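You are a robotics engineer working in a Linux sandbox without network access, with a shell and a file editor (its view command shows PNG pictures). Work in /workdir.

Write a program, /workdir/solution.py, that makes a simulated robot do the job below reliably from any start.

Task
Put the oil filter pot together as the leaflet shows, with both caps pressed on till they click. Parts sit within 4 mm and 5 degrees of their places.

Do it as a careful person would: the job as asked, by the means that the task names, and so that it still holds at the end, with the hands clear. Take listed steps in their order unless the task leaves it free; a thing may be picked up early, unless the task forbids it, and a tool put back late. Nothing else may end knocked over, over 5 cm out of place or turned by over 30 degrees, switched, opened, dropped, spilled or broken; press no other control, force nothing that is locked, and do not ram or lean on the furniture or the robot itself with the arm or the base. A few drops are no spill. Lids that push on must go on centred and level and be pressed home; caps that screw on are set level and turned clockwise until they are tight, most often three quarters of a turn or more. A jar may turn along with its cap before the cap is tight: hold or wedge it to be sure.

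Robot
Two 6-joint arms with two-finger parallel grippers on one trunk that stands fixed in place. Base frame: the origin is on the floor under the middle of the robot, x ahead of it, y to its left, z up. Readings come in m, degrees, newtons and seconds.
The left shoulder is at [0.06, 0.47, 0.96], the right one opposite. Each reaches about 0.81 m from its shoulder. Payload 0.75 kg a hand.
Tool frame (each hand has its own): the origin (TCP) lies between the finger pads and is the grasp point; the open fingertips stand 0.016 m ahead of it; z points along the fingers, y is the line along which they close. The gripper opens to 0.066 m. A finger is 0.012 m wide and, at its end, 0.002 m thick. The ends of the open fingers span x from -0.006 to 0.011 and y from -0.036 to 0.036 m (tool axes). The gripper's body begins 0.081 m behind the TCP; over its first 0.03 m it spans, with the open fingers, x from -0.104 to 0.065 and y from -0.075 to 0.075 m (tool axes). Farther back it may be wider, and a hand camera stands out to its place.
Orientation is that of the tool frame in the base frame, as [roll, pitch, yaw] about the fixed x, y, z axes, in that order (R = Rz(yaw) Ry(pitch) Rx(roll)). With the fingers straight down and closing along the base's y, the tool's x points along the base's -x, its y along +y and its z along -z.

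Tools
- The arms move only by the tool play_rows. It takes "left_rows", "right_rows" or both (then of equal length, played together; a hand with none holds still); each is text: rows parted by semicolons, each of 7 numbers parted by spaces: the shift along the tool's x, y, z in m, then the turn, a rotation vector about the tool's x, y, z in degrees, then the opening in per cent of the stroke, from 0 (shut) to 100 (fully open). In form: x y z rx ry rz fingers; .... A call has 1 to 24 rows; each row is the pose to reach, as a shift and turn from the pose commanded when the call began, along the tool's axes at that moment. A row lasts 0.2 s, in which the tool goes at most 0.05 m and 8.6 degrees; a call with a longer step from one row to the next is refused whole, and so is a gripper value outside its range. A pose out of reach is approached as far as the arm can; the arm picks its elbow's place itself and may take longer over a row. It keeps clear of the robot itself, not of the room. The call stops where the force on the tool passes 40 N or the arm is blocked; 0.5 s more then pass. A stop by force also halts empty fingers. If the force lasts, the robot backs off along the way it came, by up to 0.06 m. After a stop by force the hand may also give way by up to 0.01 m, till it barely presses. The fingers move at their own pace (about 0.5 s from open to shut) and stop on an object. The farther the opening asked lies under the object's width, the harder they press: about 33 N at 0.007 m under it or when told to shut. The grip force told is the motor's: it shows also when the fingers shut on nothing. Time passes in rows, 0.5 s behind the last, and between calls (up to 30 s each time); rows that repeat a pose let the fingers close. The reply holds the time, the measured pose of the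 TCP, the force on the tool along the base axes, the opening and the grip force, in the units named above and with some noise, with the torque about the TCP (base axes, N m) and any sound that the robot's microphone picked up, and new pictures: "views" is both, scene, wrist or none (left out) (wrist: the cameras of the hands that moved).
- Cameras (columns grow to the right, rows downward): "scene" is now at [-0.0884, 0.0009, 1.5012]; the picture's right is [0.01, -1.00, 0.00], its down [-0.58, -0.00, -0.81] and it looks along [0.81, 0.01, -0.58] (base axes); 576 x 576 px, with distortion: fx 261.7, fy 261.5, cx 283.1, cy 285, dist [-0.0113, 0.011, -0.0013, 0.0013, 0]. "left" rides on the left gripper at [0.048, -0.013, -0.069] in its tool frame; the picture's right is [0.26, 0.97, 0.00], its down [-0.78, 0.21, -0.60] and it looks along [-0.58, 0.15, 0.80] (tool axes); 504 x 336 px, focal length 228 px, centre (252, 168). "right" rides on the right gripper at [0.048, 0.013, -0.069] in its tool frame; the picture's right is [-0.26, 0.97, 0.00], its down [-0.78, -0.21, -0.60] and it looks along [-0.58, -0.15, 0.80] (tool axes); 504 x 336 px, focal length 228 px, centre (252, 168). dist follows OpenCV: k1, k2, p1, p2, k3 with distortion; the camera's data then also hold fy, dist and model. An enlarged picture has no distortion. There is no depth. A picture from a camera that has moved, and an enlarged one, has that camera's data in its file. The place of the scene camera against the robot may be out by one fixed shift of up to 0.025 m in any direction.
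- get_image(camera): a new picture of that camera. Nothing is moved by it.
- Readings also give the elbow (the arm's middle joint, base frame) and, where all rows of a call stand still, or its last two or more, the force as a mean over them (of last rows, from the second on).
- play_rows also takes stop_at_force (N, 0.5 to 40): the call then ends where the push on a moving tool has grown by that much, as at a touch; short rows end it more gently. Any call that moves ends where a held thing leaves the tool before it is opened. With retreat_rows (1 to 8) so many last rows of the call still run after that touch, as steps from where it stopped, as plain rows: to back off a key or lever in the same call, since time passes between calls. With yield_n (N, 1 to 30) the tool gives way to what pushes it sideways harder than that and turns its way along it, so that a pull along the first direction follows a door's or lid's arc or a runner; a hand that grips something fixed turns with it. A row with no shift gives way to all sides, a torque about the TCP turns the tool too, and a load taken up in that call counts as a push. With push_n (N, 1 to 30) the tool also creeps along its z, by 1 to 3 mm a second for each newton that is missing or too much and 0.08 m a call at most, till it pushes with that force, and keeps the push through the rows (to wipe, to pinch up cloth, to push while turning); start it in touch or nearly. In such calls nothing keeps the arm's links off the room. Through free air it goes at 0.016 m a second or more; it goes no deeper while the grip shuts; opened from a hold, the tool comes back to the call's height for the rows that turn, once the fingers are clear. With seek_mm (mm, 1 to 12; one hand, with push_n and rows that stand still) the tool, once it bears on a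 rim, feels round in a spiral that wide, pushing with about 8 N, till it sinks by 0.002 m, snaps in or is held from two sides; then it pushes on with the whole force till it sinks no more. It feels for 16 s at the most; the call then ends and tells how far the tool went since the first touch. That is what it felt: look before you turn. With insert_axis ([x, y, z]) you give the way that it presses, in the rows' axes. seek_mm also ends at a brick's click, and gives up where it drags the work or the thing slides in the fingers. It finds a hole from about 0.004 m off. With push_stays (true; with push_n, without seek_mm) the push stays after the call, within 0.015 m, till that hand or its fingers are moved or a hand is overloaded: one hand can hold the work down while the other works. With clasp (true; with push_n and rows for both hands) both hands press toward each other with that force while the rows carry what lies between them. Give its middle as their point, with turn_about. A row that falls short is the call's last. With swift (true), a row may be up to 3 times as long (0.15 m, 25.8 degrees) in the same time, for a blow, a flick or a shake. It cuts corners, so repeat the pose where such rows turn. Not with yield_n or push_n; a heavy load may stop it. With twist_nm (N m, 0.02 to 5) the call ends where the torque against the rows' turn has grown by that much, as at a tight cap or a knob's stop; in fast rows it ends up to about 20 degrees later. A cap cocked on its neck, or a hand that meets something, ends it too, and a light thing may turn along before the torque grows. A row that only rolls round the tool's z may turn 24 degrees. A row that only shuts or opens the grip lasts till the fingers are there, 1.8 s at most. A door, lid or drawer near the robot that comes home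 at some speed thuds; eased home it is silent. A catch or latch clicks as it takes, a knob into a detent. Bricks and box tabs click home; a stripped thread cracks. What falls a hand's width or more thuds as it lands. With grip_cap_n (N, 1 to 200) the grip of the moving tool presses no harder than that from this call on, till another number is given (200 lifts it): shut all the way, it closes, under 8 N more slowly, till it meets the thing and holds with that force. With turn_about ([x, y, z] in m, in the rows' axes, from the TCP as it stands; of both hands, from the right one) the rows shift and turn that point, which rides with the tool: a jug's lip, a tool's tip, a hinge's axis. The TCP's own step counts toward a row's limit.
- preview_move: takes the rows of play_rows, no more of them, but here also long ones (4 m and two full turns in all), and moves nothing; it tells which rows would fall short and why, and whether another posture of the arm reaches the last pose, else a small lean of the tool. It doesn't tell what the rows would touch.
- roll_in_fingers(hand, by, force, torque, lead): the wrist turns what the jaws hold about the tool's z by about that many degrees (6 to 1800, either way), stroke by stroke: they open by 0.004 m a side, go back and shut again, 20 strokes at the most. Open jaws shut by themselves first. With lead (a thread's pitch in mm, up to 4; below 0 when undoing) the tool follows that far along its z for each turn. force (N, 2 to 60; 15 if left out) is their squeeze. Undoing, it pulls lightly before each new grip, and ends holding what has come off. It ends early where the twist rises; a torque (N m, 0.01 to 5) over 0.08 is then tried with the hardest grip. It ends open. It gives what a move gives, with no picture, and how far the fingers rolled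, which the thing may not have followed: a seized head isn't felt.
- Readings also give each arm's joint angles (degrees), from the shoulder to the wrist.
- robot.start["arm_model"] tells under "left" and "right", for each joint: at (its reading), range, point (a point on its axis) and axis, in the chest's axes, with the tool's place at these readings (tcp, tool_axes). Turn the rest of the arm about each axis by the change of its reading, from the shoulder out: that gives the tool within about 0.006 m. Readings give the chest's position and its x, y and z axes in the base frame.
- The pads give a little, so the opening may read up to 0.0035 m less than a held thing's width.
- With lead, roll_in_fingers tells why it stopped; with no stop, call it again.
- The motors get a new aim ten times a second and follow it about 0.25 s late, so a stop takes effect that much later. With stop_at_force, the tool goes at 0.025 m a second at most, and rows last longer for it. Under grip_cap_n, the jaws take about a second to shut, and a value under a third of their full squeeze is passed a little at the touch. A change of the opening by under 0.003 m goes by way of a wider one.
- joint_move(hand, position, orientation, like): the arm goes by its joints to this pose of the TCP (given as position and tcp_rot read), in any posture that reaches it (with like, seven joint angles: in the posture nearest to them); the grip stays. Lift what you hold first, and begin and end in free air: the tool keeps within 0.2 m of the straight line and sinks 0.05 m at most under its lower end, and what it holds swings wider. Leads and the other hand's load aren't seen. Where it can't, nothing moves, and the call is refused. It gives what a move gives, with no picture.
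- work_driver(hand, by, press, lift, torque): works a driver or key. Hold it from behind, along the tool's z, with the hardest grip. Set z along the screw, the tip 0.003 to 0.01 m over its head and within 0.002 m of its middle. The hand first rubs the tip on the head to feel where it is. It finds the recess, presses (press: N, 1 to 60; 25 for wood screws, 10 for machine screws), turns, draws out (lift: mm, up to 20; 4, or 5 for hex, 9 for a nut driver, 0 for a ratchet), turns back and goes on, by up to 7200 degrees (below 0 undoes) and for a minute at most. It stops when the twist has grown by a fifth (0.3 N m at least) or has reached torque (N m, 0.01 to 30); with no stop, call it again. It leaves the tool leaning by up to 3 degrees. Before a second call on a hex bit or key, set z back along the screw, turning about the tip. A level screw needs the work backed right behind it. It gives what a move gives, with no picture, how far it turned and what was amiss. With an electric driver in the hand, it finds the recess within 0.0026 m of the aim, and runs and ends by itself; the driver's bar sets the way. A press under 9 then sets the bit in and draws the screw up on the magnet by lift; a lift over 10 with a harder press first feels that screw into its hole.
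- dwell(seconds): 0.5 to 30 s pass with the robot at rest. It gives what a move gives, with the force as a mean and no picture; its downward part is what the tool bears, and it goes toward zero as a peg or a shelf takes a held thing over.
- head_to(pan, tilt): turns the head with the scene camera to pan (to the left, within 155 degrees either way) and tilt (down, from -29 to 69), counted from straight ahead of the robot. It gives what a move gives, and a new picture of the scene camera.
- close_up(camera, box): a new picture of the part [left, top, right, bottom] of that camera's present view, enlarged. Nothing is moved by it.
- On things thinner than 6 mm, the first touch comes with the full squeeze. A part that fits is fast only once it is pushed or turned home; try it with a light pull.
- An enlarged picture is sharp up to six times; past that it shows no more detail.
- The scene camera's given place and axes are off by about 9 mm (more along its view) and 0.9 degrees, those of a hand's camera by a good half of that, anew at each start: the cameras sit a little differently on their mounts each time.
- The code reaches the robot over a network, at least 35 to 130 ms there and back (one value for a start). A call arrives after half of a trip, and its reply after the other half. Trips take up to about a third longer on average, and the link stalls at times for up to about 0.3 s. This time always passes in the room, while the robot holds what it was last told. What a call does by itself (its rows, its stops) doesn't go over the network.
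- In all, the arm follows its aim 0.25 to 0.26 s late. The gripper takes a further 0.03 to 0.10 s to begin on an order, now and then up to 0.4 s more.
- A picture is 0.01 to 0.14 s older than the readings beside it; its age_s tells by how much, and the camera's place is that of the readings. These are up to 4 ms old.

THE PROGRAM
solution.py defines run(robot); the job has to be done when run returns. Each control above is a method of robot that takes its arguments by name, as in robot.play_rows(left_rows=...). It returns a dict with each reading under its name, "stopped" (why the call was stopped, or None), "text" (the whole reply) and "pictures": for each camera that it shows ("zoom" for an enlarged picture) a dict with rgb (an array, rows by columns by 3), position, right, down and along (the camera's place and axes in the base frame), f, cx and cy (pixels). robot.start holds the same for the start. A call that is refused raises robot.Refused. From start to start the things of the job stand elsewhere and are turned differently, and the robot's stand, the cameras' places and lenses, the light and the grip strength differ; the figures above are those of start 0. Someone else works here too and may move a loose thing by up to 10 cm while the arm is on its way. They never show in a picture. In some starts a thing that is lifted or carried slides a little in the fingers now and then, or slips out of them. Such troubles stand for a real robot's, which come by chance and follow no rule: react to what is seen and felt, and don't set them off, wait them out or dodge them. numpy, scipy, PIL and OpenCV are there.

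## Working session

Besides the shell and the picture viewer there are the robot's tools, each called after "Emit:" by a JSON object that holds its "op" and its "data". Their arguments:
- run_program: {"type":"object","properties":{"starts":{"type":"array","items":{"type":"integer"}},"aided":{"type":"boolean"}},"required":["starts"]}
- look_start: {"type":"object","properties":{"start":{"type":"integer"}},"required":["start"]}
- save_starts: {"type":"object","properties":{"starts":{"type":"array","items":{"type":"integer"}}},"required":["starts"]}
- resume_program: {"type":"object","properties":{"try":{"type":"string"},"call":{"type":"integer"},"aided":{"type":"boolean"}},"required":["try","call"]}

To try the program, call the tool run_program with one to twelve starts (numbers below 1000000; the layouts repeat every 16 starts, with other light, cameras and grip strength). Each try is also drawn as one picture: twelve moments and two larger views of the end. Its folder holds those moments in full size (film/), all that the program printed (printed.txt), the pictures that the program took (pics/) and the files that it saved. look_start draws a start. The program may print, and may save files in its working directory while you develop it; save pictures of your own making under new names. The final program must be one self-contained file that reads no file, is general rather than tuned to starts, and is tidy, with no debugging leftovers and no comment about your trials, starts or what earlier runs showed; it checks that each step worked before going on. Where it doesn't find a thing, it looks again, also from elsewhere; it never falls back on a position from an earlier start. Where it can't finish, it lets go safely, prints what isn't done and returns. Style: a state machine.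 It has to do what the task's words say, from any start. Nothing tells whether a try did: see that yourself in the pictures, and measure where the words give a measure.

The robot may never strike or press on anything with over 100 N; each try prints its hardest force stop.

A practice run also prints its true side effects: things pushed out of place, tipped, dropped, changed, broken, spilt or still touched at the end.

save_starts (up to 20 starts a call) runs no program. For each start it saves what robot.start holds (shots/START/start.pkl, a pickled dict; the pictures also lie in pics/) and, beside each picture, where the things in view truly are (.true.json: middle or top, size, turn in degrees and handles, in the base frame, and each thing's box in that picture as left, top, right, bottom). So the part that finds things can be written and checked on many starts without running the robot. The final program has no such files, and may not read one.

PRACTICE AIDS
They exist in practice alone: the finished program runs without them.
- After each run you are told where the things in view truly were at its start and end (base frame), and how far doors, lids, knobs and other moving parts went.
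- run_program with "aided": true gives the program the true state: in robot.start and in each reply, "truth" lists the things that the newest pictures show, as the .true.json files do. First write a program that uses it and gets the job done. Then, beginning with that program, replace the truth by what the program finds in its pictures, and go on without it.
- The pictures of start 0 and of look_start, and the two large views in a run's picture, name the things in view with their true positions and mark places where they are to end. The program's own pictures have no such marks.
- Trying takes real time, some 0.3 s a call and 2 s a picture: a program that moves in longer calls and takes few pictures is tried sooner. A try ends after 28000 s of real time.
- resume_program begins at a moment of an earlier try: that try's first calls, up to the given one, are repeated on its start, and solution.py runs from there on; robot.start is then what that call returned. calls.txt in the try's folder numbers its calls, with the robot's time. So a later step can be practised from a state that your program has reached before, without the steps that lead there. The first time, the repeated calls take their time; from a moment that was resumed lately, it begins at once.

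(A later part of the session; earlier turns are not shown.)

```bash
cd /workdir; cat src/20_shapes.py src/30_vision.py
```

```text
# ---------------------------------------------------------------- shapes of the parts and of the hands

# Distances beyond this one all count the same.
FAR = 0.04


class Body:
    """A solid that lies within a ball round its middle. Points are given in its own frame."""

    middle, ball = np.zeros(3), 0.0

    def distance(self, points):
        raise NotImplementedError

    def blocks(self, points, eyes, slack, step=1.2 * MM):
        """Which points the body hides from an eye, or each from its own."""
        lengths = np.linalg.norm(eyes - points, axis=1)
        rays, to_middle = (eyes - points) / lengths[:, None], self.middle - points
        nearest = (to_middle * rays).sum(1)
        near = ((to_middle ** 2).sum(1) - nearest ** 2 < self.ball ** 2) & (nearest > -self.ball)
        steps = np.clip(nearest[near, None] + span(self.ball, step), 0, lengths[near, None])
        blocked = np.zeros(len(points), bool)
        blocked[near] = (self.distance(points[near, None] + steps[..., None] * rays[near, None]) < slack).any(1)
        return blocked


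class Shape(Body):
    """A turned body, given in mm from the middle of its foot.

    profile is its section as (radius, height), rims are its circular edges, walls its upright cylinder faces as
    (radius, bottom, top), tubes what sticks out of it in its x-z plane as (from, to, radius), ripple the depth
    of the flutes round it, and bead the radius to which its first rim is rolled.
    """

    CELL, BORDER = 0.5 * MM, 0.06

    def __init__(self, profile, rims, walls=(), tubes=(), ripple=0, bead=0):
        profile, self.ripple, self.bead = np.array(profile) * MM, ripple * MM, bead * MM
        self.radius, self.height = profile.max(0)
        self.foot_radius = profile[profile[:, 1] == 0, 0].max()
        self.rims = np.array(rims) * MM
        self.tubes = [(np.array(a) * MM, np.array(b) * MM, r * MM) for a, b, r in tubes]
        self.sides = [(UP * low * MM, UP * high * MM, r * MM) for r, low, high in walls] + self.tubes
        self.extent = max([self.radius] + [np.hypot(*b[:2]) + r for _, b, r in self.tubes])
        self.middle, self.ball = UP * self.height / 2, np.hypot(self.extent, self.height / 2)
        self.skin = np.vstack([circle(r, z, int(r / 0.002) + 6) for r, z in profile if r > 0.7 * self.radius]
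                              + [sample_line(a, b, 6)[0] for a, b, _ in self.tubes])
        cells = (np.array([self.height + 2 * self.BORDER, self.radius + self.BORDER]) / self.CELL).astype(int)
        solid = np.zeros(cells, np.uint8)
        cv2.fillPoly(solid, [np.rint((profile + [0, self.BORDER]) / self.CELL).astype(np.int32)], 1)
        outside, inside = (cv2.distanceTransform(m, cv2.DIST_L2, 5) for m in (1 - solid, solid))
        self.depths = (outside - np.maximum(inside - 1, 0)) * self.CELL

    def distance(self, points):
        """Signed distance from the surface."""
        (rows, columns), x, y, z = self.depths.shape, points[..., 0], points[..., 1], points[..., 2]
        row = np.clip((z + self.BORDER) / self.CELL + 0.5, 0, rows - 1).astype(np.int32)
        column = np.minimum(np.sqrt(x * x + y * y) / self.CELL + 0.5, columns - 1).astype(np.int32)
        distance = self.depths.take(row * columns + column)
        if self.tubes:
            near = (np.abs(y) < FAR) & (np.abs(x) < self.extent + FAR) & (z < self.height + FAR)
            x, y, z, least = x[near], y[near], z[near], distance[near]
            for (x0, _, z0), (x1, _, z1), radius in ((a.tolist(), b.tolist(), r) for a, b, r in self.tubes):
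                share = np.clip(((x - x0) * (x1 - x0) + (z - z0) * (z1 - z0)) / ((x1 - x0) ** 2 + (z1 - z0) ** 2), 0, 1)
                away = np.sqrt((x - x0 - share * (x1 - x0)) ** 2 + y * y + (z - z0 - share * (z1 - z0)) ** 2)
                least = np.minimum(least, away - radius)
            distance[near] = least
        return distance

    def edges(self, eye, spacing):
        """Points on the rims and on the outlines of the round faces as seen from an eye, with their directions."""
        pieces = []
        for radius, height in self.rims:
            angles = np.linspace(0, 2 * np.pi, int(np.clip(2 * np.pi * radius / spacing, 12, 100)), endpoint=False)
            c, s = np.cos(angles), np.sin(angles)
            pieces.append((np.column_stack([radius * c, radius * s, height + 0 * c]), np.column_stack([-s, c, 0 * c])))
        points, tangents = join(pieces + side_lines(self.sides, eye, spacing))
        free = ~self.blocks(points, eye, -0.4 * MM)
        if not self.bead:
            return points[free], tangents[free]
        rolled = np.arange(len(points)) < len(pieces[0][0])
        core, outward = points - UP * self.bead, unit(np.cross(tangents, eye - points) + 1e-12)
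        inner, outer = rolled & free, rolled & free & (outward[:, 2] > -0.2)
        return join([((core - self.bead * outward)[inner], tangents[inner]),
                     ((core + self.bead * outward)[outer], tangents[outer]),
                     (points[free & ~rolled], tangents[free & ~rolled])])


def side_lines(cylinders, eye, spacing):
    """Points and directions along the straight outlines of cylinders, as seen from an eye."""
    pieces = [(np.zeros((0, 3)), np.zeros((0, 3)))]
    for a, b, radius in cylinders:
        axis = unit(b - a)
        toward = eye - a - (eye - a) @ axis * axis
        cosine = radius / np.linalg.norm(toward)
        count = int(min(np.linalg.norm(np.cross(b - a, unit(eye - a))) / spacing, 15))
        for side in (1, -1) if cosine < 0.9 and count else ():
            out = radius * (cosine * unit(toward) + side * np.sqrt(1 - cosine ** 2) * np.cross(axis, unit(toward)))
            pieces.append(sample_line(a + out, b + out, count))
    return pieces


def ring(height, ripple=0):
    radius, hole = 27 - ripple / 4, 7.5 - ripple / 2
    return Shape([(7.5, 0), (27, 0), (27, height), (7.5, height)], [(radius, height), (radius, 0), (hole, height)],
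                 [(radius, 0, height)], ripple=ripple)


def cap(radius, height):
    return Shape([(0, 0), (radius, 0), (radius, height), (0, height)], [(radius - 0.2, height - 0.2), (radius, 0)],
                 [(radius, 0, height)])


SPOUT_OUT, SPOUT_TOP = 105.5, 117
POT_BODY = dict(profile=[(0, 0), (62, 0), (65.7, 3), (65.7, 124.5), (62.4, 124.5), (62.4, 3), (0, 3)],
                rims=[(64.5, 125), (65, 2.5)], walls=[(65.7, 6, 118)], bead=1.5)
POT_TUBES = [((66, 0, 22), (SPOUT_OUT, 0, 55), 7), ((SPOUT_OUT, 0, 55), (SPOUT_OUT, 0, SPOUT_TOP - 6), 7),
             ((-66, 0, 30), (-104, 0, 35), 6.6), ((-108.5, 0, 40), (-108.5, 0, 93), 6.6),
             ((-66, 0, 101), (-102, 0, 101), 6.6)]
SHAPES = {
    'pot': Shape(**POT_BODY, tubes=POT_TUBES),
    'bowl': Shape([(0, 0), (53, 0), (60.5, 34), (60.5, 69), (69, 69), (69, 72), (58.1, 72), (58.1, 34), (51, 4), (6, 4),
                   (6, 46), (4, 52.3), (0, 52.3)], [(69, 72), (58.1, 72), (51, 4), (4, 52.3), (53, 0)], [(6, 8, 42)]),
    'support disc': ring(9),
    'felt ring': ring(10),
    'cartridge': ring(18, 1.1),
    'clamp cap': cap(17, 14),
    'strainer': Shape([(0, 0), (53, 0), (56.5, 13.5), (69, 13.5), (69, 16.5), (53.8, 16.5), (51, 2), (6.7, 2), (6.7, 30),
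                       (0, 30)], [(69, 16.5), (53.8, 16.5), (10.9, 2)], [(6.7, 5, 27)]),
    'lid': Shape([(0, 0), (52, 0), (52, 7.1), (69, 7.1), (69, 10.2), (53.8, 10.2), (32.7, 28.5), (8, 28.5), (8, 38),
                  (14.7, 38), (14.7, 51), (0, 51)], [(69, 10.2), (53.8, 10.2), (14.3, 49.5)], [(14.7, 39, 49)]),
    'spout cap': cap(11.5, 18),
    'spout': Shape([(0, 0), (7, 0), (7, SPOUT_TOP - 3), (5.75, SPOUT_TOP), (0, SPOUT_TOP)],
                   [(5.75, SPOUT_TOP), (4.52, SPOUT_TOP)], [(6.9, 85, SPOUT_TOP - 4)], ripple=0.2),
}
# The shapes without what depends on their turn.
BODIES = {**SHAPES, 'pot': Shape(**POT_BODY)}
# The room that a part may take up once it has been moved.
ROAMING = {name: cap(shape.extent / MM + 100, shape.height / MM) for name, shape in SHAPES.items()}

# A finger's sections in the tool frame: z, least and most x, and how far its two faces lie outside the opening.
FINGER = np.array([(16, -2, 8, 0, 2.5), (-20, -14, 15.5, 3, 16), (-36, -19, 19, 4, 24), (-46, -25, 27, 6, 27),
                   (-56, -28, 26, 7, 27), (-81, -20, 12, 8, 28)]) * MM
# The boxes of the hand's body: rail, camera, housing and wrist.
HAND_BOXES = np.array([[(-30, 35), (-75, 75), (-112, -81)], [(36, 65), (-27, 27), (-88, -58)],
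                       [(-104, -45), (-25, 25), (-145, -81)], [(-40, 40), (-40, 40), (-230, -112)]]) * MM
FOREARM_SHAPE = cap(42, 300)
PINCH_X, TIP_Z = 2.8 * MM, 16 * MM


class HandShape(Body):
    """A hand with its fingers some way apart. skin holds points on its surface, and padding their margins."""

    middle, ball = np.array([0, 0, -0.1]), 0.145

    def __init__(self, gap):
        self.gap = gap
        depths = np.arange(TIP_Z, FINGER[-1, 0], -0.005)
        x0, x1, t0, t1 = self.section(depths)
        fingers = np.vstack([np.column_stack([x, side * (gap / 2 + t), depths]) for side in (1, -1)
                             for x, t in ((x0, t0), (x0, t1), (x1, t0), (x1, t1), ((x0 + x1) / 2, t1))])
        grids = [lattice(*[np.linspace(a, b, int((b - a) / 0.018) + 2) for a, b in box]) for box in HAND_BOXES]
        body = np.vstack([grid[box_distance(grid, box) > -1e-6] for grid, box in zip(grids, HAND_BOXES)])
        self.skin, self.padding = np.vstack([fingers, body]), np.r_[np.zeros(len(fingers)), np.full(len(body), 4 * MM)]

    @staticmethod
    def section(depths):
        return [np.interp(-depths, -FINGER[:, 0], column) for column in FINGER.T[1:]]

    def distance(self, points):
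        x, out, z = points[..., 0], np.abs(points[..., 1]) - self.gap / 2, points[..., 2]
        x0, x1, t0, t1 = self.section(z)
        fingers = reduce(np.maximum, [x0 - x, x - x1, t0 - out, out - t1, z - TIP_Z, FINGER[-1, 0] - z])
        return reduce(np.minimum, [fingers] + [box_distance(points, box) for box in HAND_BOXES])


@lru_cache(maxsize=None)
def hand_shape(millimetres):
    return HandShape(millimetres * MM)


def finger_pieces(gap):
    """The fingers as convex bodies, each given by its corners."""
    pieces = []
    for side in (1, -1):
        sections = [lattice((x0, x1), side * (gap / 2 + np.array([t0, t1])), [z]) for z, x0, x1, t0, t1 in FINGER]
        pieces += [np.vstack(pair) for pair in zip(sections, sections[1:])]
    return pieces


def finger_outline(gap):
    """The straight edges by which the hand's camera sees the fingertips."""
    pieces = []
    for side in (1, -1):
        near, far, inner, corner, outer = np.array(
            [(7.7, 0, 16), (-2, 0, 16), (-14.8, 3.6, -20), (7.7, 2.3, 16), (15.3, 17.6, -20)]) * MM + [0, gap / 2, 0]
        flip = np.array([1, side, 1])
        pieces += [sample_line(a * flip, b * flip, n) for a, b, n in ((near, far, 8), (far, inner, 20), (corner, outer, 20))]
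    return join(pieces)


# ---------------------------------------------------------------- pictures

def camera_pose(picture):
    u, _, vt = np.linalg.svd(np.column_stack([picture['right'], picture['down'], picture['along']]))
    return frame(picture['position'], u @ vt)


class Lens:
    """A pinhole camera at some pose, with a mask of what its own fingers hide."""

    def __init__(self, focal, centre, size, pose):
        self.focal, self.centre, self.size, self.pose = focal, np.array(centre), np.array(size), pose
        self.hidden = np.zeros(self.size[::-1], np.uint8)

    @property
    def eye(self):
        return self.pose[:3, 3]

    def local(self, points):
        return (points - self.eye) @ self.pose[:3, :3]

    def project(self, points):
        p = self.local(points)
        return self.centre + self.focal * p[..., :2] / np.maximum(p[..., 2:], 1e-3)

    def pixel_size(self, point):
        return max(self.local(point)[2], 0.03) / self.focal

    def frames(self, pixels, border=3):
        return ((pixels > border) & (pixels < self.size - 1 - border)).all(-1)

    def index(self, pixels):
        pixels = np.clip(np.rint(pixels), 0, self.size - 1).astype(np.int32)
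        return pixels[..., 1], pixels[..., 0]

    def shows(self, pixels):
        return self.frames(pixels) & (self.hidden[self.index(pixels)] == 0)

    def hide(self, corners, margin=3):
        """Mask the convex body with these corners."""
        corners = corners[self.local(corners)[:, 2] > 0.004]
        if len(corners) > 2:
            hull = cv2.convexHull(np.clip(self.project(corners), -20000, 20000).astype(np.int32))
            cv2.fillConvexPoly(self.hidden, hull, 1)
            cv2.polylines(self.hidden, [hull], True, 1, 2 * margin + 1)


class View(Lens):
    """A hand's picture, with its colour gradients."""

    BINS = 12

    def __init__(self, picture, pose, hand, joints):
        self.rgb, self.hand, self.joints = picture['rgb'], hand, joints
        super().__init__(picture['f'], (picture['cx'] - 0.5, picture['cy'] - 0.5), self.rgb.shape[1::-1], pose)
        tone = cv2.GaussianBlur(np.sqrt(self.rgb.astype(np.float32) / 255 + 0.02), (0, 0), 1.1)
        self.gx = cv2.Sobel(tone, cv2.CV_32F, 1, 0, scale=1 / 8)
        self.gy = cv2.Sobel(tone, cv2.CV_32F, 0, 1, scale=1 / 8)
        self.grain = max(0.002, float(np.percentile(np.sqrt((self.gx ** 2 + self.gy ** 2).sum(2))[::3, ::3], 35)))
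        self.bystanders = []
        self._maps = {}

    @property
    def tool(self):
        return self.pose @ inverse(self.hand.mount)

    def coarse(self, point, pixel):
        """The view with no finer pixels than this at a point."""
        share = self.pixel_size(point) / max(pixel, 1e-9)
        if share > 0.9:
            return self
        rgb = cv2.resize(self.rgb, None, fx=share, fy=share, interpolation=cv2.INTER_AREA)
        cx, cy = (self.centre + 0.5) * share
        view = View(dict(rgb=rgb, f=self.focal * share, cx=cx, cy=cy), self.pose, self.hand, self.joints)
        view.hidden = cv2.resize(self.hidden, rgb.shape[1::-1], interpolation=cv2.INTER_NEAREST)
        view.bystanders, view.grain = self.bystanders, min(view.grain, self.grain)
        return view

    def without(self, bodies):
        """The view with some convex bodies masked, each given by its corners."""
        view = copy(self)
        view.hidden = self.hidden.copy()
        for corners in bodies:
            view.hide(corners, 2)
        return view

    def normals(self, points, tangents):
        pixels = self.project(points)
        along = unit(self.project(points + 1e-4 * tangents) - pixels + 1e-12)
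        return pixels, np.stack([along[..., 1], -along[..., 0]], -1)

    def colours(self, points):
        pixels = self.project(points)
        return self.rgb[self.index(pixels[self.shows(pixels)])].astype(float)

    def strength(self, slope):
        """How surely a gradient of this size is an edge, from 0 to 1."""
        excess = np.maximum(slope - 2 * self.grain, 0)
        return excess / (excess + 2 * self.grain)

    def edge_maps(self, slack):
        """For each direction, a map of the edges that lie within some pixels."""
        if slack not in self._maps:
            xx, yy, xy = (self.gx ** 2).sum(2), (self.gy ** 2).sum(2), (self.gx * self.gy).sum(2)
            direction, slope = 0.5 * np.arctan2(2 * xy, xx - yy), np.sqrt(xx + yy)
            u, v = np.meshgrid(*(np.arange(n, dtype=np.float32) for n in self.size))
            du, dv = np.cos(direction), np.sin(direction)
            crest = np.ones(slope.shape, bool)
            for side in (1, -1):
                crest &= slope >= cv2.remap(slope, u + side * du, v + side * dv, cv2.INTER_LINEAR)
            sure = self.strength(slope) * crest * (self.hidden == 0)
            sure[:2] = sure[-2:] = sure[:, :2] = sure[:, -2:] = 0
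            maps = []
            for k in range(self.BINS):
                agree = np.clip((np.cos(2 * (direction - k * np.pi / self.BINS)) - 0.7) / 0.2, 0, 1)
                near = cv2.dilate((sure * agree).astype(np.float32), np.ones((2 * slack + 1,) * 2, np.uint8))
                near = cv2.GaussianBlur(near, (0, 0), 0.4 + 0.4 * slack)
                maps.append(near - 0.7 * cv2.blur(near, (8 * slack + 9,) * 2))
            self._maps[slack] = np.stack(maps)
        return self._maps[slack]

    def edge_scores(self, points, tangents, shifts, slack):
        """How well an outline lies on edges after each of the shifts."""
        maps = self.edge_maps(slack)
        normals = self.normals(points + shifts.mean(0), tangents)[1]
        bins = np.rint(np.arctan2(normals[:, 1], normals[:, 0]) / np.pi * self.BINS).astype(int) % self.BINS
        offsets = (bins * maps[0].size).astype(np.int32)
        points, scores = self.local(points).astype(np.float32), []
        for chunk in np.array_split((shifts @ self.pose[:3, :3]).astype(np.float32), len(shifts) // 500 + 1):
            scale = np.float32(self.focal) / np.maximum(points[:, 2] + chunk[:, 2:], np.float32(1e-3))
            u, v = (np.clip((points[:, k] + chunk[:, k, None]) * scale + np.float32(self.centre[k] + 0.5),
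                            0, float(self.size[k] - 1)).astype(np.int32) for k in (0, 1))
            scores.append(maps.take(offsets + v * int(self.size[0]) + u).mean(1))
        return np.concatenate(scores)

    def nearest_edges(self, pixels, normals, reach):
        """Offset along each normal to the likeliest edge, and how sure that edge is."""
        steps = span(reach, 0.5)
        grid = (pixels[:, None] + steps[:, None] * normals[:, None]).astype(np.float32)
        gx, gy = (cv2.remap(g, grid[..., 0], grid[..., 1], cv2.INTER_CUBIC) for g in (self.gx, self.gy))
        nx, ny = normals[:, None, :1], normals[:, None, 1:]
        across = np.linalg.norm(gx * nx + gy * ny, axis=2)
        along = np.linalg.norm(gy * nx - gx * ny, axis=2)[:, 1:-1]
        before, middle, after = across[:, :-2], across[:, 1:-1], across[:, 2:]
        sure = self.strength(middle) * ((middle > before) & (middle >= after) & (middle > 2 * along))
        best = (np.arange(len(pixels)), (sure * np.exp(-2 * (steps[1:-1] / reach) ** 2)).argmax(1))
        bend = np.minimum(before[best] - 2 * middle[best] + after[best], -1e-9)
        return steps[1:-1][best[1]] + np.clip(0.25 * (before[best] - after[best]) / bend, -0.25, 0.25), sure[best]


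@dataclass
class Fit:
    """A body's pose in a picture. support is the share of its visible outline that lies on edges, least that share in
    the weakest direction, and seen the share of the outline that is visible."""
    pose: np.ndarray
    support: float = 0.0
    seen: float = 0.0
    covariance: np.ndarray = None
    least: float = 0.0

    @property
    def score(self):
        return self.support * np.sqrt(self.seen)

    @property
    def credible(self):
        return self.support > 0.5 and self.least > 0.2 and self.seen > 0.16


def fit_outline(view, outline, start, expected, spread, reaches):
    """Move a body until its outline lies on the picture's edges.

    outline(pose) gives the visible edge points and their directions in the body's frame, and the share of the
    whole outline that they make up. spread is how far the pose may lie from the expected one (m, degrees).
    """
    pose, stiffness = start.copy(), np.diag(1 / np.asarray(spread, float) ** 2)
    for reach in reaches:
        points, tangents, seen = outline(pose)
        if len(points) < 12:
            return Fit(pose)
        pixels, normals = view.normals(apply(pose, points), tangents @ pose[:3, :3].T)
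        offsets, sure = view.nearest_edges(pixels, normals, reach)
        targets = pixels + offsets[:, None] * normals
        for _ in range(4):
            world = apply(pose, points)
            local = view.local(world)
            errors = ((view.project(world) - targets) * normals).sum(1)
            slant = -(normals * local[:, :2]).sum(1) / local[:, 2]
            pull = (np.column_stack([normals, slant]) * view.focal / local[:, 2:]) @ view.pose[:3, :3].T
            jacobian = np.hstack([pull, np.radians(np.cross(world - pose[:3, 3], pull))])
            weights = sure / (1 + (errors / max(0.5, reach / 4)) ** 2) * min(1, 60 / len(points)) / 0.5 ** 2
            away = np.r_[pose[:3, 3] - expected[:3, 3], turn_vector(pose[:3, :3] @ expected[:3, :3].T)]
            covariance = np.linalg.inv(jacobian.T @ (weights[:, None] * jacobian) + stiffness)
            step = -covariance @ (jacobian.T @ (weights * errors) + stiffness @ away)
            pose = frame(pose[:3, 3] + step[:3], turn(step[3:]) @ pose[:3, :3])
    borne = np.minimum(1.6 * sure, 1) * np.exp(-(errors / 1.2) ** 2)
    facing = (normals @ circle(1, 0, 24)[:12, :2].T) ** 4 + 1e-3
    return Fit(pose, borne.mean(), seen, covariance, (borne @ facing / facing.sum(0)).min())


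def peaks(places, scores, count, apart):
    """The best-scoring places, no two of them close together."""
    chosen, left = [], np.argsort(-scores)[:20000]
    while len(left) and len(chosen) < count:
        chosen.append(left[0])
        left = left[np.linalg.norm(places[left] - places[left[0]], axis=1) > apart]
    return chosen
```

```bash
cd /workdir; cat src/10_geometry.py src/40_arm.py src/45_hand.py src/60_routes.py
```

```text
from collections import Counter
from copy import copy
from dataclasses import dataclass
from enum import Enum, auto
from functools import lru_cache, reduce
from itertools import product

import cv2
import numpy as np
from scipy.optimize import least_squares
from scipy.spatial.transform import Rotation

MM = 0.001
UP = np.array([0.0, 0.0, 1.0])
COUNTER_Z, BOARD_Z = 0.914, 0.926


# ---------------------------------------------------------------- geometry

def unit(v):
    return v / np.linalg.norm(v, axis=-1, keepdims=True)


def turn(vector):
    """Rotation matrix of a rotation vector in degrees."""
    return Rotation.from_rotvec(np.array(vector, float), degrees=True).as_matrix()


def turn_vector(matrix):
    return Rotation.from_matrix(matrix).as_rotvec(degrees=True)


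def about_z(angle):
    c, s = np.cos(np.radians(angle)), np.sin(np.radians(angle))
    return np.array([[c, -s, 0], [s, c, 0], [0, 0, 1]])


def about_y(angle):
    c, s = np.cos(np.radians(angle)), np.sin(np.radians(angle))
    return np.array([[c, 0, s], [0, 1, 0], [-s, 0, c]])


def turn_onto(a, b):
    """The smallest rotation that takes direction a to direction b."""
    axis = np.cross(a, b)
    sine = np.linalg.norm(axis)
    return turn(axis / sine * np.degrees(np.arctan2(sine, a @ b))) if sine > 1e-9 else np.eye(3)


def angle_between(a, b):
    return np.degrees(np.arctan2(np.linalg.norm(np.cross(a, b)), a @ b))


def bearing(v):
    return np.degrees(np.arctan2(v[1], v[0]))


def wrap(angle):
    return (angle + 180) % 360 - 180


def frame(position=(0, 0, 0), rotation=None):
    pose = np.eye(4)
    pose[:3, 3] = position
    if rotation is not None:
        pose[:3, :3] = rotation
    return pose


def inverse(pose):
    return frame(-pose[:3, :3].T @ pose[:3, 3], pose[:3, :3].T)


def apply(pose, points):
    return np.asarray(points) @ pose[:3, :3].T + pose[:3, 3]


def apply_each(poses, points):
    return points @ poses[:, :3, :3].transpose(0, 2, 1) + poses[:, None, :3, 3]


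def into(pose, points):
    """Many points in a pose's frame, quickly and in single precision."""
    back = inverse(pose).astype(np.float32)
    return (back[:3, :3] @ points.T + back[:3, 3:]).T


def shifted(poses, shift):
    poses = np.array(poses)
    poses[..., :3, 3] += shift
    return poses


def raised(pose, height):
    return shifted(pose, UP * height)


def blend(a, b, share):
    """The pose that lies the given share of the way from a to b."""
    rotation = turn(share * turn_vector(b[:3, :3] @ a[:3, :3].T)) @ a[:3, :3]
    return frame(a[:3, 3] + share * (b[:3, 3] - a[:3, 3]), rotation)


def separation(a, b):
    """Distance and angle between two poses."""
    return np.linalg.norm(a[:3, 3] - b[:3, 3]), np.linalg.norm(turn_vector(a[:3, :3] @ b[:3, :3].T))


def span(limit, step):
    count = int(round(limit / step))
    return np.arange(-count, count + 1) * step


def lattice(*axes):
    return np.stack(np.meshgrid(*axes, indexing='ij'), -1).reshape(-1, len(axes))


def sample_line(a, b, count):
    """Points along a line, with its direction at each."""
    a, b = np.asarray(a, float), np.asarray(b, float)
    return a + (np.arange(count)[:, None] + 0.5) / count * (b - a), np.tile(unit(b - a), (count, 1))


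def join(pieces):
    return tuple(np.concatenate(column) for column in zip(*pieces))


def circle(radius, height, count):
    angles = np.linspace(0, 2 * np.pi, count, endpoint=False)
    return np.column_stack([radius * np.cos(angles), radius * np.sin(angles), np.full(count, height)])


def box_distance(points, box):
    """At least how far points lie outside a box, which is given by its bounds along each axis."""
    return reduce(np.maximum, [np.abs(points[..., k] - float(a + b) / 2) - float(b - a) / 2 for k, (a, b) in enumerate(box)])


def level_distance(a, b):
    return np.linalg.norm(a[:2, 3] - b[:2, 3])


# ---------------------------------------------------------------- the arms

UPPER_ARM, FOREARM, WRIST_TO_TCP, CRANK = 0.3059, 0.3, 0.1997, 11.31
STROKE = 0.066
DEAD_BAND = np.array([0.08, 0.65, 0.25, 0.05, 0.12, 0.05])
JOINT_LIMITS = np.array([(-172, -100, CRANK + 20, -172, 5, -172), (172, 68, 170, 172, 124, 172)])


def tool_rotation(azimuth, lean):
    """Fingers down, leaning toward the azimuth, with the camera on the opposite side."""
    return about_z(azimuth) @ about_y(180 - lean)


class Trouble(Exception):
    """The job can't go on."""


class Dropped(Exception):
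    """A hand has lost what it held."""


class Link:
    """The robot with its latest readings, the sounds that it has heard, and the gap of each hand that holds a thing."""

    def __init__(self, robot):
        self.robot, self.readings = robot, robot.start
        self.sounds, self.holds = [], {}

    def call(self, control, **arguments):
        try:
            reply = getattr(self.robot, control)(**arguments)
        except self.robot.Refused as refusal:
            raise Trouble(f'the robot refused a call: {refusal}') from refusal
        self.sounds += str(reply.get('heard', '')).split(', ')
        return reply

    def play(self, **arguments):
        self.readings = self.call('play_rows', **arguments)
        if any(self.readings[f'{side}_finger_gap'] < gap / 2 for side, gap in self.holds.items()):
            self.holds.clear()
            raise Dropped
        return self.readings['stopped']

    @property
    def clicked(self):
        """Whether a cap has clicked on, and has not popped off since."""
        return [sound for sound in ['pop', *self.sounds] if sound in ('snap', 'click', 'pop')][-1] != 'pop'


class Arm:
    """One arm. Poses are true ones: the errors of the joint readings and of the camera's mount are allowed for."""

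    def __init__(self, link, side):
        self.link, self.side = link, side
        self.sign = -1 if side == 'left' else 1
        self.shoulder = np.array([0.06, -0.47 * self.sign, 0.96])
        self.given_mount = inverse(self.reading) @ camera_pose(link.readings['pictures'][side])
        self.mount = self.given_mount
        self.errors = np.zeros(9)
        self.slack = np.zeros(6)
        self.opening = STROKE

    # -- kinematics

    def forward(self, joints):
        """The tool's pose at these joint angles."""
        waist = about_z(self.sign * joints[0])
        elbow = self.shoulder + waist @ about_y(joints[1] + CRANK)[:, 2] * UPPER_ARM
        forearm = waist @ about_y(joints[1] + joints[2])
        tool = forearm @ about_z(self.sign * joints[3]) @ about_y(joints[4]) @ about_z(self.sign * joints[5])
        return frame(elbow + forearm[:, 2] * FOREARM + tool[:, 2] * WRIST_TO_TCP, tool)

    def solve(self, poses):
        """Joint angles for tool poses; out of reach, the elbow comes out straight."""
        x, y, z = np.moveaxis(self.wrist(poses) - self.shoulder, -1, 0)
        length = np.minimum(np.sqrt(x * x + y * y + z * z), UPPER_ARM + FOREARM - 1e-6)
        waist, line = np.arctan2(y, x), np.arctan2(np.hypot(x, y), z)
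        upper, fore = (np.arccos(np.clip((a * a + length ** 2 - b * b) / (2 * a * length), -1, 1))
                       for a, b in ((UPPER_ARM, FOREARM), (FOREARM, UPPER_ARM)))
        ahead, side, up = np.moveaxis(poses[..., :3, :3], (-2, -1), (0, 1))
        ahead, side = np.cos(waist) * ahead + np.sin(waist) * side, np.cos(waist) * side - np.sin(waist) * ahead
        c, s = np.cos(line + fore), np.sin(line + fore)
        across, along = c * ahead - s * up, s * ahead + c * up
        angles = np.stack([self.sign * waist, line - upper, upper + fore, self.sign * np.arctan2(side[2], across[2]),
                           np.arccos(np.clip(along[2], -1, 1)), self.sign * np.arctan2(along[1], -along[0])], -1)
        return np.degrees(angles) + [0, -CRANK, CRANK, 0, 0, 0]

    @staticmethod
    def wrist(poses):
        return poses[..., :3, 3] - WRIST_TO_TCP * poses[..., :3, 2]

    def elbow(self, poses):
        waist, shoulder = np.radians(self.solve(poses)[..., :2] * [self.sign, 1] + [0, CRANK]).T
        upper = np.stack([np.sin(shoulder) * np.cos(waist), np.sin(shoulder) * np.sin(waist), np.cos(shoulder)], -1)
        return self.shoulder + UPPER_ARM * upper

    def true_pose(self, joints, errors=None):
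        errors = self.errors if errors is None else errors
        return shifted(self.forward(joints + errors[:6]), errors[6:])

    def joints_for(self, poses):
        """The joint readings at which the tool truly has these poses."""
        return self.solve(shifted(poses, -self.errors[6:])) - self.errors[:6]

    def leeway(self, poses):
        """How many degrees the joints stay inside their limits at these poses; none with the wrist over the shoulder."""
        joints = self.joints_for(poses)
        stretch = joints[..., 2] + min(self.errors[2], 0) - JOINT_LIMITS[0, 2]
        out = np.linalg.norm((self.wrist(poses) - self.shoulder)[..., :2], axis=-1)
        return np.minimum.reduce([(joints - JOINT_LIMITS[0]).min(-1), (JOINT_LIMITS[1] - joints).min(-1), stretch,
                                  (out - 0.08) * 300])

    # -- readings

    @property
    def reading(self):
        angles = np.delete(self.link.readings[f'{self.side}_joint angles'], 2)
        return frame(self.link.readings[f'{self.side}_position'], self.forward(angles)[:3, :3])

    @property
    def joints(self):
        return self.solve(self.reading)

    @property
    def pose(self):
        return self.true_pose(self.joints)

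    @property
    def gap(self):
        return self.link.readings[f'{self.side}_finger_gap']

    @property
    def holding(self):
        return self.side in self.link.holds

    # -- motion. Friction holds a joint still while its command crosses a dead band. slack tells at which side of
    # -- that band each command stands, so that a command that turns round is led across it at once.

    def play(self, steps, **options):
        """Play these poses, given from the commanded one, as rows. Tells why the call was stopped, if it was."""
        rows = [' '.join(f'{n:.5f}' for n in (*step[:3, 3], *turn_vector(step[:3, :3]), 100 * self.opening / STROKE))
                for step in steps]
        return self.link.play(**{f'{self.side}_rows': '; '.join(rows)}, **options)

    def track(self, way, **options):
        """Lead the joints through these readings, one row each."""
        last = self.joints
        commanded = self.forward(last + DEAD_BAND * self.slack)
        for first in range(0, len(way), 24):
            base, steps = inverse(commanded), []
            for joints in way[first:first + 24]:
                moves = np.abs(joints - last) > 0.1
                self.slack, last = np.where(moves, np.sign(joints - last), self.slack), np.where(moves, joints, last)
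                commanded = self.forward(joints + DEAD_BAND * self.slack)
                steps.append(base @ commanded)
            if self.play(steps, **options):
                break
        return self.link.readings['stopped']

    def swing(self, corners):
        """Move the joints evenly from one set of readings to the next."""
        rows, shares = [], np.linspace(0, 1, 40)
        for a, b in zip([self.joints, *corners], corners):
            way = [self.forward(a + share * (b - a)) for share in shares]
            time = np.cumsum([0] + [max(d / 0.033, angle / 6) + 1e-6 for d, angle in map(separation, way, way[1:])])
            rows += [a + share * (b - a) for share in np.interp(np.linspace(0, time[-1], int(time[-1]) + 3), time, shares)]
        return self.track(rows[1:] + rows[-1:])

    def slide(self, goal, speed=0.06, **options):
        """Move the tool along a straight line."""
        start = self.pose
        distance, angle = separation(start, goal)
        count = int(np.ceil(max(distance / (0.2 * speed), angle / 4, 2)))
        rows = [self.joints_for(blend(start, goal, (k + 1) / count)) for k in range(count)]
        return self.track(rows + rows[-1:], **options)

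    def settle(self, goal, within=1.0 * MM, tries=8):
        """Move the tool to a pose near by, and correct it till it is there."""
        for _ in range(tries):
            off = self.pose[:3, 3] - goal[:3, 3]
            if (np.linalg.norm(off * [1, 1, 0.3]) < within and separation(self.pose, goal)[1] < 1.2) or self.slide(goal):
                break

    def nudge(self, point, shift):
        """Shift a point that rides with the tool sideways by the wrist's joints alone, which stick the least."""
        joints, on_tool, steps = self.joints, apply(inverse(self.pose), point), np.eye(6)[3:5]
        effect = np.array([apply(self.true_pose(joints + step), on_tool) - point for step in steps])[:, :2]
        change = np.linalg.solve(effect @ effect.T + (0.7 * MM) ** 2 * np.eye(2), effect @ shift[:2]) @ steps
        return self.track([joints + change / 2] + [joints + change] * 2)

    def push(self, direction, force, seconds):
        """Press in a direction with some force."""
        axis = [float(n) for n in direction @ self.pose[:3, :3]]
        return self.play([np.eye(4)] * int(seconds / 0.2), push_n=force, insert_axis=axis)

    def open(self, opening=STROKE):
        self.link.holds.pop(self.side, None)
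        self.opening = opening
        self.play([np.eye(4)])

    def grip(self, width):
        """Shut the fingers. Tells whether they hold something of about this width."""
        self.opening = 0
        self.play([np.eye(4)])
        if max(width - 5 * MM, width / 4) < self.gap < width + 4 * MM:
            self.link.holds[self.side] = self.gap
        return self.holding


class Hand(Arm):
    """An arm with its camera and gripper."""

    FOCAL, PICTURE = 227.5, np.array([504, 336])

    @property
    def bodies(self):
        pose = self.pose
        elbow = self.elbow(pose)
        return [(hand_shape(round(self.gap / MM)), pose),
                (FOREARM_SHAPE, frame(elbow, turn_onto(UP, unit(self.wrist(pose) - elbow))))]

    def lens(self):
        """What the camera takes in between the open fingers, in the tool frame."""
        lens = Lens(self.FOCAL, self.PICTURE / 2, self.PICTURE, self.mount)
        for piece in finger_pieces(STROKE):
            lens.hide(piece)
        return lens

    def look(self, points=None, margin=12):
        """A picture, enlarged to these points if there are any."""
        half = self.PICTURE / 2
        if points is not None:
            pixels = np.clip(self.lens().project(apply(inverse(self.pose), points)), 0, self.PICTURE)
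            half = half * np.clip(((np.ptp(pixels, axis=0) / 2 + margin) / half).max(), 1 / 6, 1)
        if half[1] > 0.45 * self.PICTURE[1]:
            return self.view_of(self.link.call('get_image', camera=self.side)['pictures'][self.side])
        half = np.ceil(half[1] / 2) * np.array([3, 2])
        middle = np.rint(np.clip((pixels.min(0) + pixels.max(0)) / 2, half, self.PICTURE - half))
        return self.close_up([int(n) for n in (*(middle - half), *(middle + half))])

    def close_up(self, box):
        return self.view_of(self.link.call('close_up', camera=self.side, box=box)['pictures']['zoom'])

    def view_of(self, picture):
        joints = self.solve(camera_pose(picture) @ inverse(self.given_mount))
        view = View(picture, self.true_pose(joints) @ self.mount, self, joints)
        for piece in finger_pieces(self.gap):
            view.hide(apply(view.tool, piece))
        return view

    def find_fingers(self, view, known):
        """Place the camera on the hand by where it sees the open fingertips. Tells whether it saw them."""
        points, tangents = finger_outline(STROKE)
        view.pose, view.hidden[:] = self.mount, 0
        start = np.eye(4)
        if not known:
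            shifts = lattice(span(0.021, 0.0015), span(0.015, 0.0015), span(0.027, 0.0015))
            start = frame(shifts[view.edge_scores(points, tangents, shifts, 2).argmax()])

        def outline(pose):
            shown = view.shows(view.project(apply(pose, points)))
            return points[shown], tangents[shown], shown.mean()

        fit = fit_outline(view, outline, start, np.eye(4), [0.01] * 6, [5, 4, 3, 2, 2])
        if fit.support > 0.6:
            self.mount = inverse(fit.pose) @ self.mount
        return fit.support > 0.6


# ---------------------------------------------------------------- keeping clear, and choosing where to look from

# Boxes in the board's frame: the counter and the board, both a little low so that fingertips may come near them,
# then the room kept for the low and the tall things behind the board and for the leaflet beside it.
ROOM = np.array([[(-0.14, 1), (-2, 2), (-1, COUNTER_Z - BOARD_Z - 0.004)],
                 [(-0.1, 0.1), (-0.47, 0.47), (-1, -0.004)],
                 [(0.175, 1), (-2, 2), (-1, 0.015)],
                 [(0.27, 1), (-2, 2), (-1, 0.35)],
                 [(-0.1, 0.13), (-1, -0.505), (-1, 0.26)]])


def clearance(scene, hand, tools, gap, bodies, load=None):
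    """How far a hand, its forearm and its load stay from the room and from the bodies, at each of the tool poses."""
    shape = hand_shape(round(gap / MM))
    skin = np.vstack([shape.skin] + ([apply(load.in_hand, SHAPES[load.name].skin)] if load else []))
    padding = np.r_[shape.padding, np.zeros(len(skin) - len(shape.skin)), np.full(6, 0.035)]
    tools = np.asarray(tools)
    points = np.hstack([apply_each(tools, skin), np.linspace(hand.elbow(tools), hand.wrist(tools), 6, axis=1)])
    x, y, z = points = np.ascontiguousarray(points.reshape(-1, 3).T, np.float32)
    bounds, local = list(zip(points.min(1), points.max(1))), into(scene.board, points.T)
    distance = reduce(np.minimum, [box_distance(local, box) for box in ROOM])
    for body, pose in bodies:
        middle, reach = apply(pose, body.middle), float(body.ball + FAR)
        if box_distance(middle, bounds) < reach:
            x0, y0, z0 = middle.tolist()
            near = np.flatnonzero((x - x0) ** 2 + (y - y0) ** 2 + (z - z0) ** 2 < reach ** 2)
            margin = 0.012 if isinstance(body, HandShape) else 0.0
            distance[near] = np.minimum(distance[near], body.distance(into(pose, points.take(near, 1).T)) - margin)
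    return np.minimum((distance.reshape(len(tools), -1) - padding).min(1), FAR)


def lifted(hand, pose, height):
    """The joints for a pose so much higher, drawn in toward the shoulder and leaning out as far as the reach demands."""
    pose = raised(pose, height)
    inward = unit((hand.shoulder - pose[:3, 3]) * [1, 1, 0])
    poses = np.array([frame(pose[:3, 3] + pull * inward, turn(np.cross(UP, inward) * lean) @ pose[:3, :3])
                      for pull in sorted(span(0.2, 0.01), key=abs) for lean in (0, np.clip(600 * pull, 0, 15))])
    poses = poses[hand.leeway(poses) > 1]
    return hand.joints_for(poses[0]) if len(poses) else None


def sidestep(scene, hand, pose, gap, bodies, load):
    """A pose itself if there is room to rise from it, else the one beside it that has the most."""
    shifts = np.vstack([np.zeros(3), circle(0.02, 0, 12), circle(0.04, 0, 12)])
    shifts = shifts[(hand.leeway(np.array([shifted(pose, shift) for shift in shifts])) > 1) | ~shifts.any(1)]
    steps = [(0.5, 0)] + [(1, height) for height in np.arange(0, 0.14, 0.015)]
    tools = [shifted(pose, share * shift + UP * height) for shift in shifts for share, height in steps]
    rooms = clearance(scene, hand, tools, gap, bodies, load).reshape(len(shifts), -1)
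    merits = np.minimum(rooms.min(1), 0.012) + np.minimum(rooms[:, :2].min(1), 0.008) - 0.1 * np.linalg.norm(shifts, axis=1)
    return shifted(pose, shifts[merits.argmax()])


def route(scene, hand, ends, gap, bodies, load):
    """The lowest way between two poses that keeps clear of the bodies, as its corners' joints, and by how much it does.

    It rises from the one end, goes across and sinks to the other; if need be, with a step aside at the ends.
    """
    heights = 0, 0.04, 0.08, 0.13, 0.19, 0.26
    at_ends = clearance(scene, hand, ends, gap, bodies, load)

    @lru_cache(maxsize=None)
    def corner(end, aside, height):
        if height:
            return lifted(hand, hand.true_pose(corner(end, aside, 0)), height)
        return hand.joints_for(sidestep(scene, hand, ends[end], gap, bodies, load) if aside else ends[end])

    @lru_cache(maxsize=None)
    def spare(first, second):
        a, b = corner(*first), corner(*second)
        if a is None or b is None:
            return -np.inf
        tools = [hand.true_pose(joints) for joints in np.linspace(a, b, int(np.abs(a - b).max() / 3) + 5)]
        from_ends = np.array([[separation(tool, end)[0] for end in ends] for tool in tools])
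        rooms = clearance(scene, hand, tools, gap, bodies, load)
        wanted = np.minimum((at_ends + 0.2 * from_ends).min(1), 0.022) - 0.003
        return (rooms - wanted + 3 * np.minimum(rooms - np.minimum(wanted, 0.004), 0)).min()

    best, most = None, -np.inf
    for aside, (up, down) in product((0, 1), sorted(product(heights, heights), key=lambda pair: sum(pair) + max(pair))):
        way = list(dict.fromkeys([(0, 0, 0), (0, aside, 0), (0, aside, up), (1, aside, down), (1, aside, 0), (1, 0, 0)]))
        least = min(map(spare, way, way[1:]))
        if least > most + 0.001:
            best, most = [corner(*place) for place in way[1:]], least
        if most >= -0.001:
            break
    return best, most


def visible_from(hand, tools, points, bodies):
    """For each tool pose, which points the hand's camera would see."""
    lens = hand.lens()
    local = np.array([apply(inverse(tool), points) for tool in tools])
    seen = lens.shows(lens.project(local)) & lens.frames(lens.project(local), 15)
    eyes = np.broadcast_to(np.array([apply(tool, lens.eye) for tool in tools])[:, None], local.shape)
    for body, pose in bodies:
        back = inverse(pose)
        seen[seen] = ~body.blocks(apply(back, np.broadcast_to(points, local.shape)[seen]), apply(back, eyes[seen]),
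                                  0.5 * MM, 3 * MM)
    return seen


def viewpoint(scene, hand, points, weights, handy, taken=(), used=()):
    """The free tool pose from which a hand's camera sees these points best, near a handy one if it can be.

    taken holds bodies that aren't there yet, and used the eyes that have looked in vain.
    Gives the pose's merit, the pose, and which of the points it sees.
    """
    target, partner = np.average(points, 0, weights), scene.partner(hand)
    ray = hand.mount[:3, :3] @ unit(np.array([0, -0.25, 1]))
    tools = np.array([frame(target - rotation @ (distance * ray + hand.mount[:3, 3]), rotation)
                      for rotation in map(tool_rotation, *lattice(range(0, 360, 15), range(-30, 51, 10)).T)
                      for distance in (0.18, 0.23, 0.28, 0.34, 0.44)] + [handy])
    tools = tools[hand.leeway(tools) > np.r_[np.full(len(tools) - 1, 4), 0]]
    if len(tools):
        tools = tools[clearance(scene, hand, tools, STROKE, [*scene.others(), *partner.bodies, *taken]) > 0.015]
    if not len(tools):
        return -np.inf, None, None
    seen = visible_from(hand, tools, points, scene.sure_others() + partner.bodies)
    rays = target - apply_each(tools, hand.mount[None, :3, 3])[:, 0]
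    distances, angles = np.array([separation(tool, handy) for tool in tools]).T
    merits = seen @ weights / weights.sum() - 0.8 * np.linalg.norm(rays, axis=1) - 1.5 * (unit(rays)[:, 2] + 0.7) ** 2 \
        - 0.2 * distances - 0.0004 * angles + 0.08 * (distances == 0)
    merits -= 0.3 * sum(np.linalg.norm(target - rays - eye, axis=1) < 0.06 for eye in used)
    best = merits.argmax()
    return merits[best], tools[best], seen[best]
```

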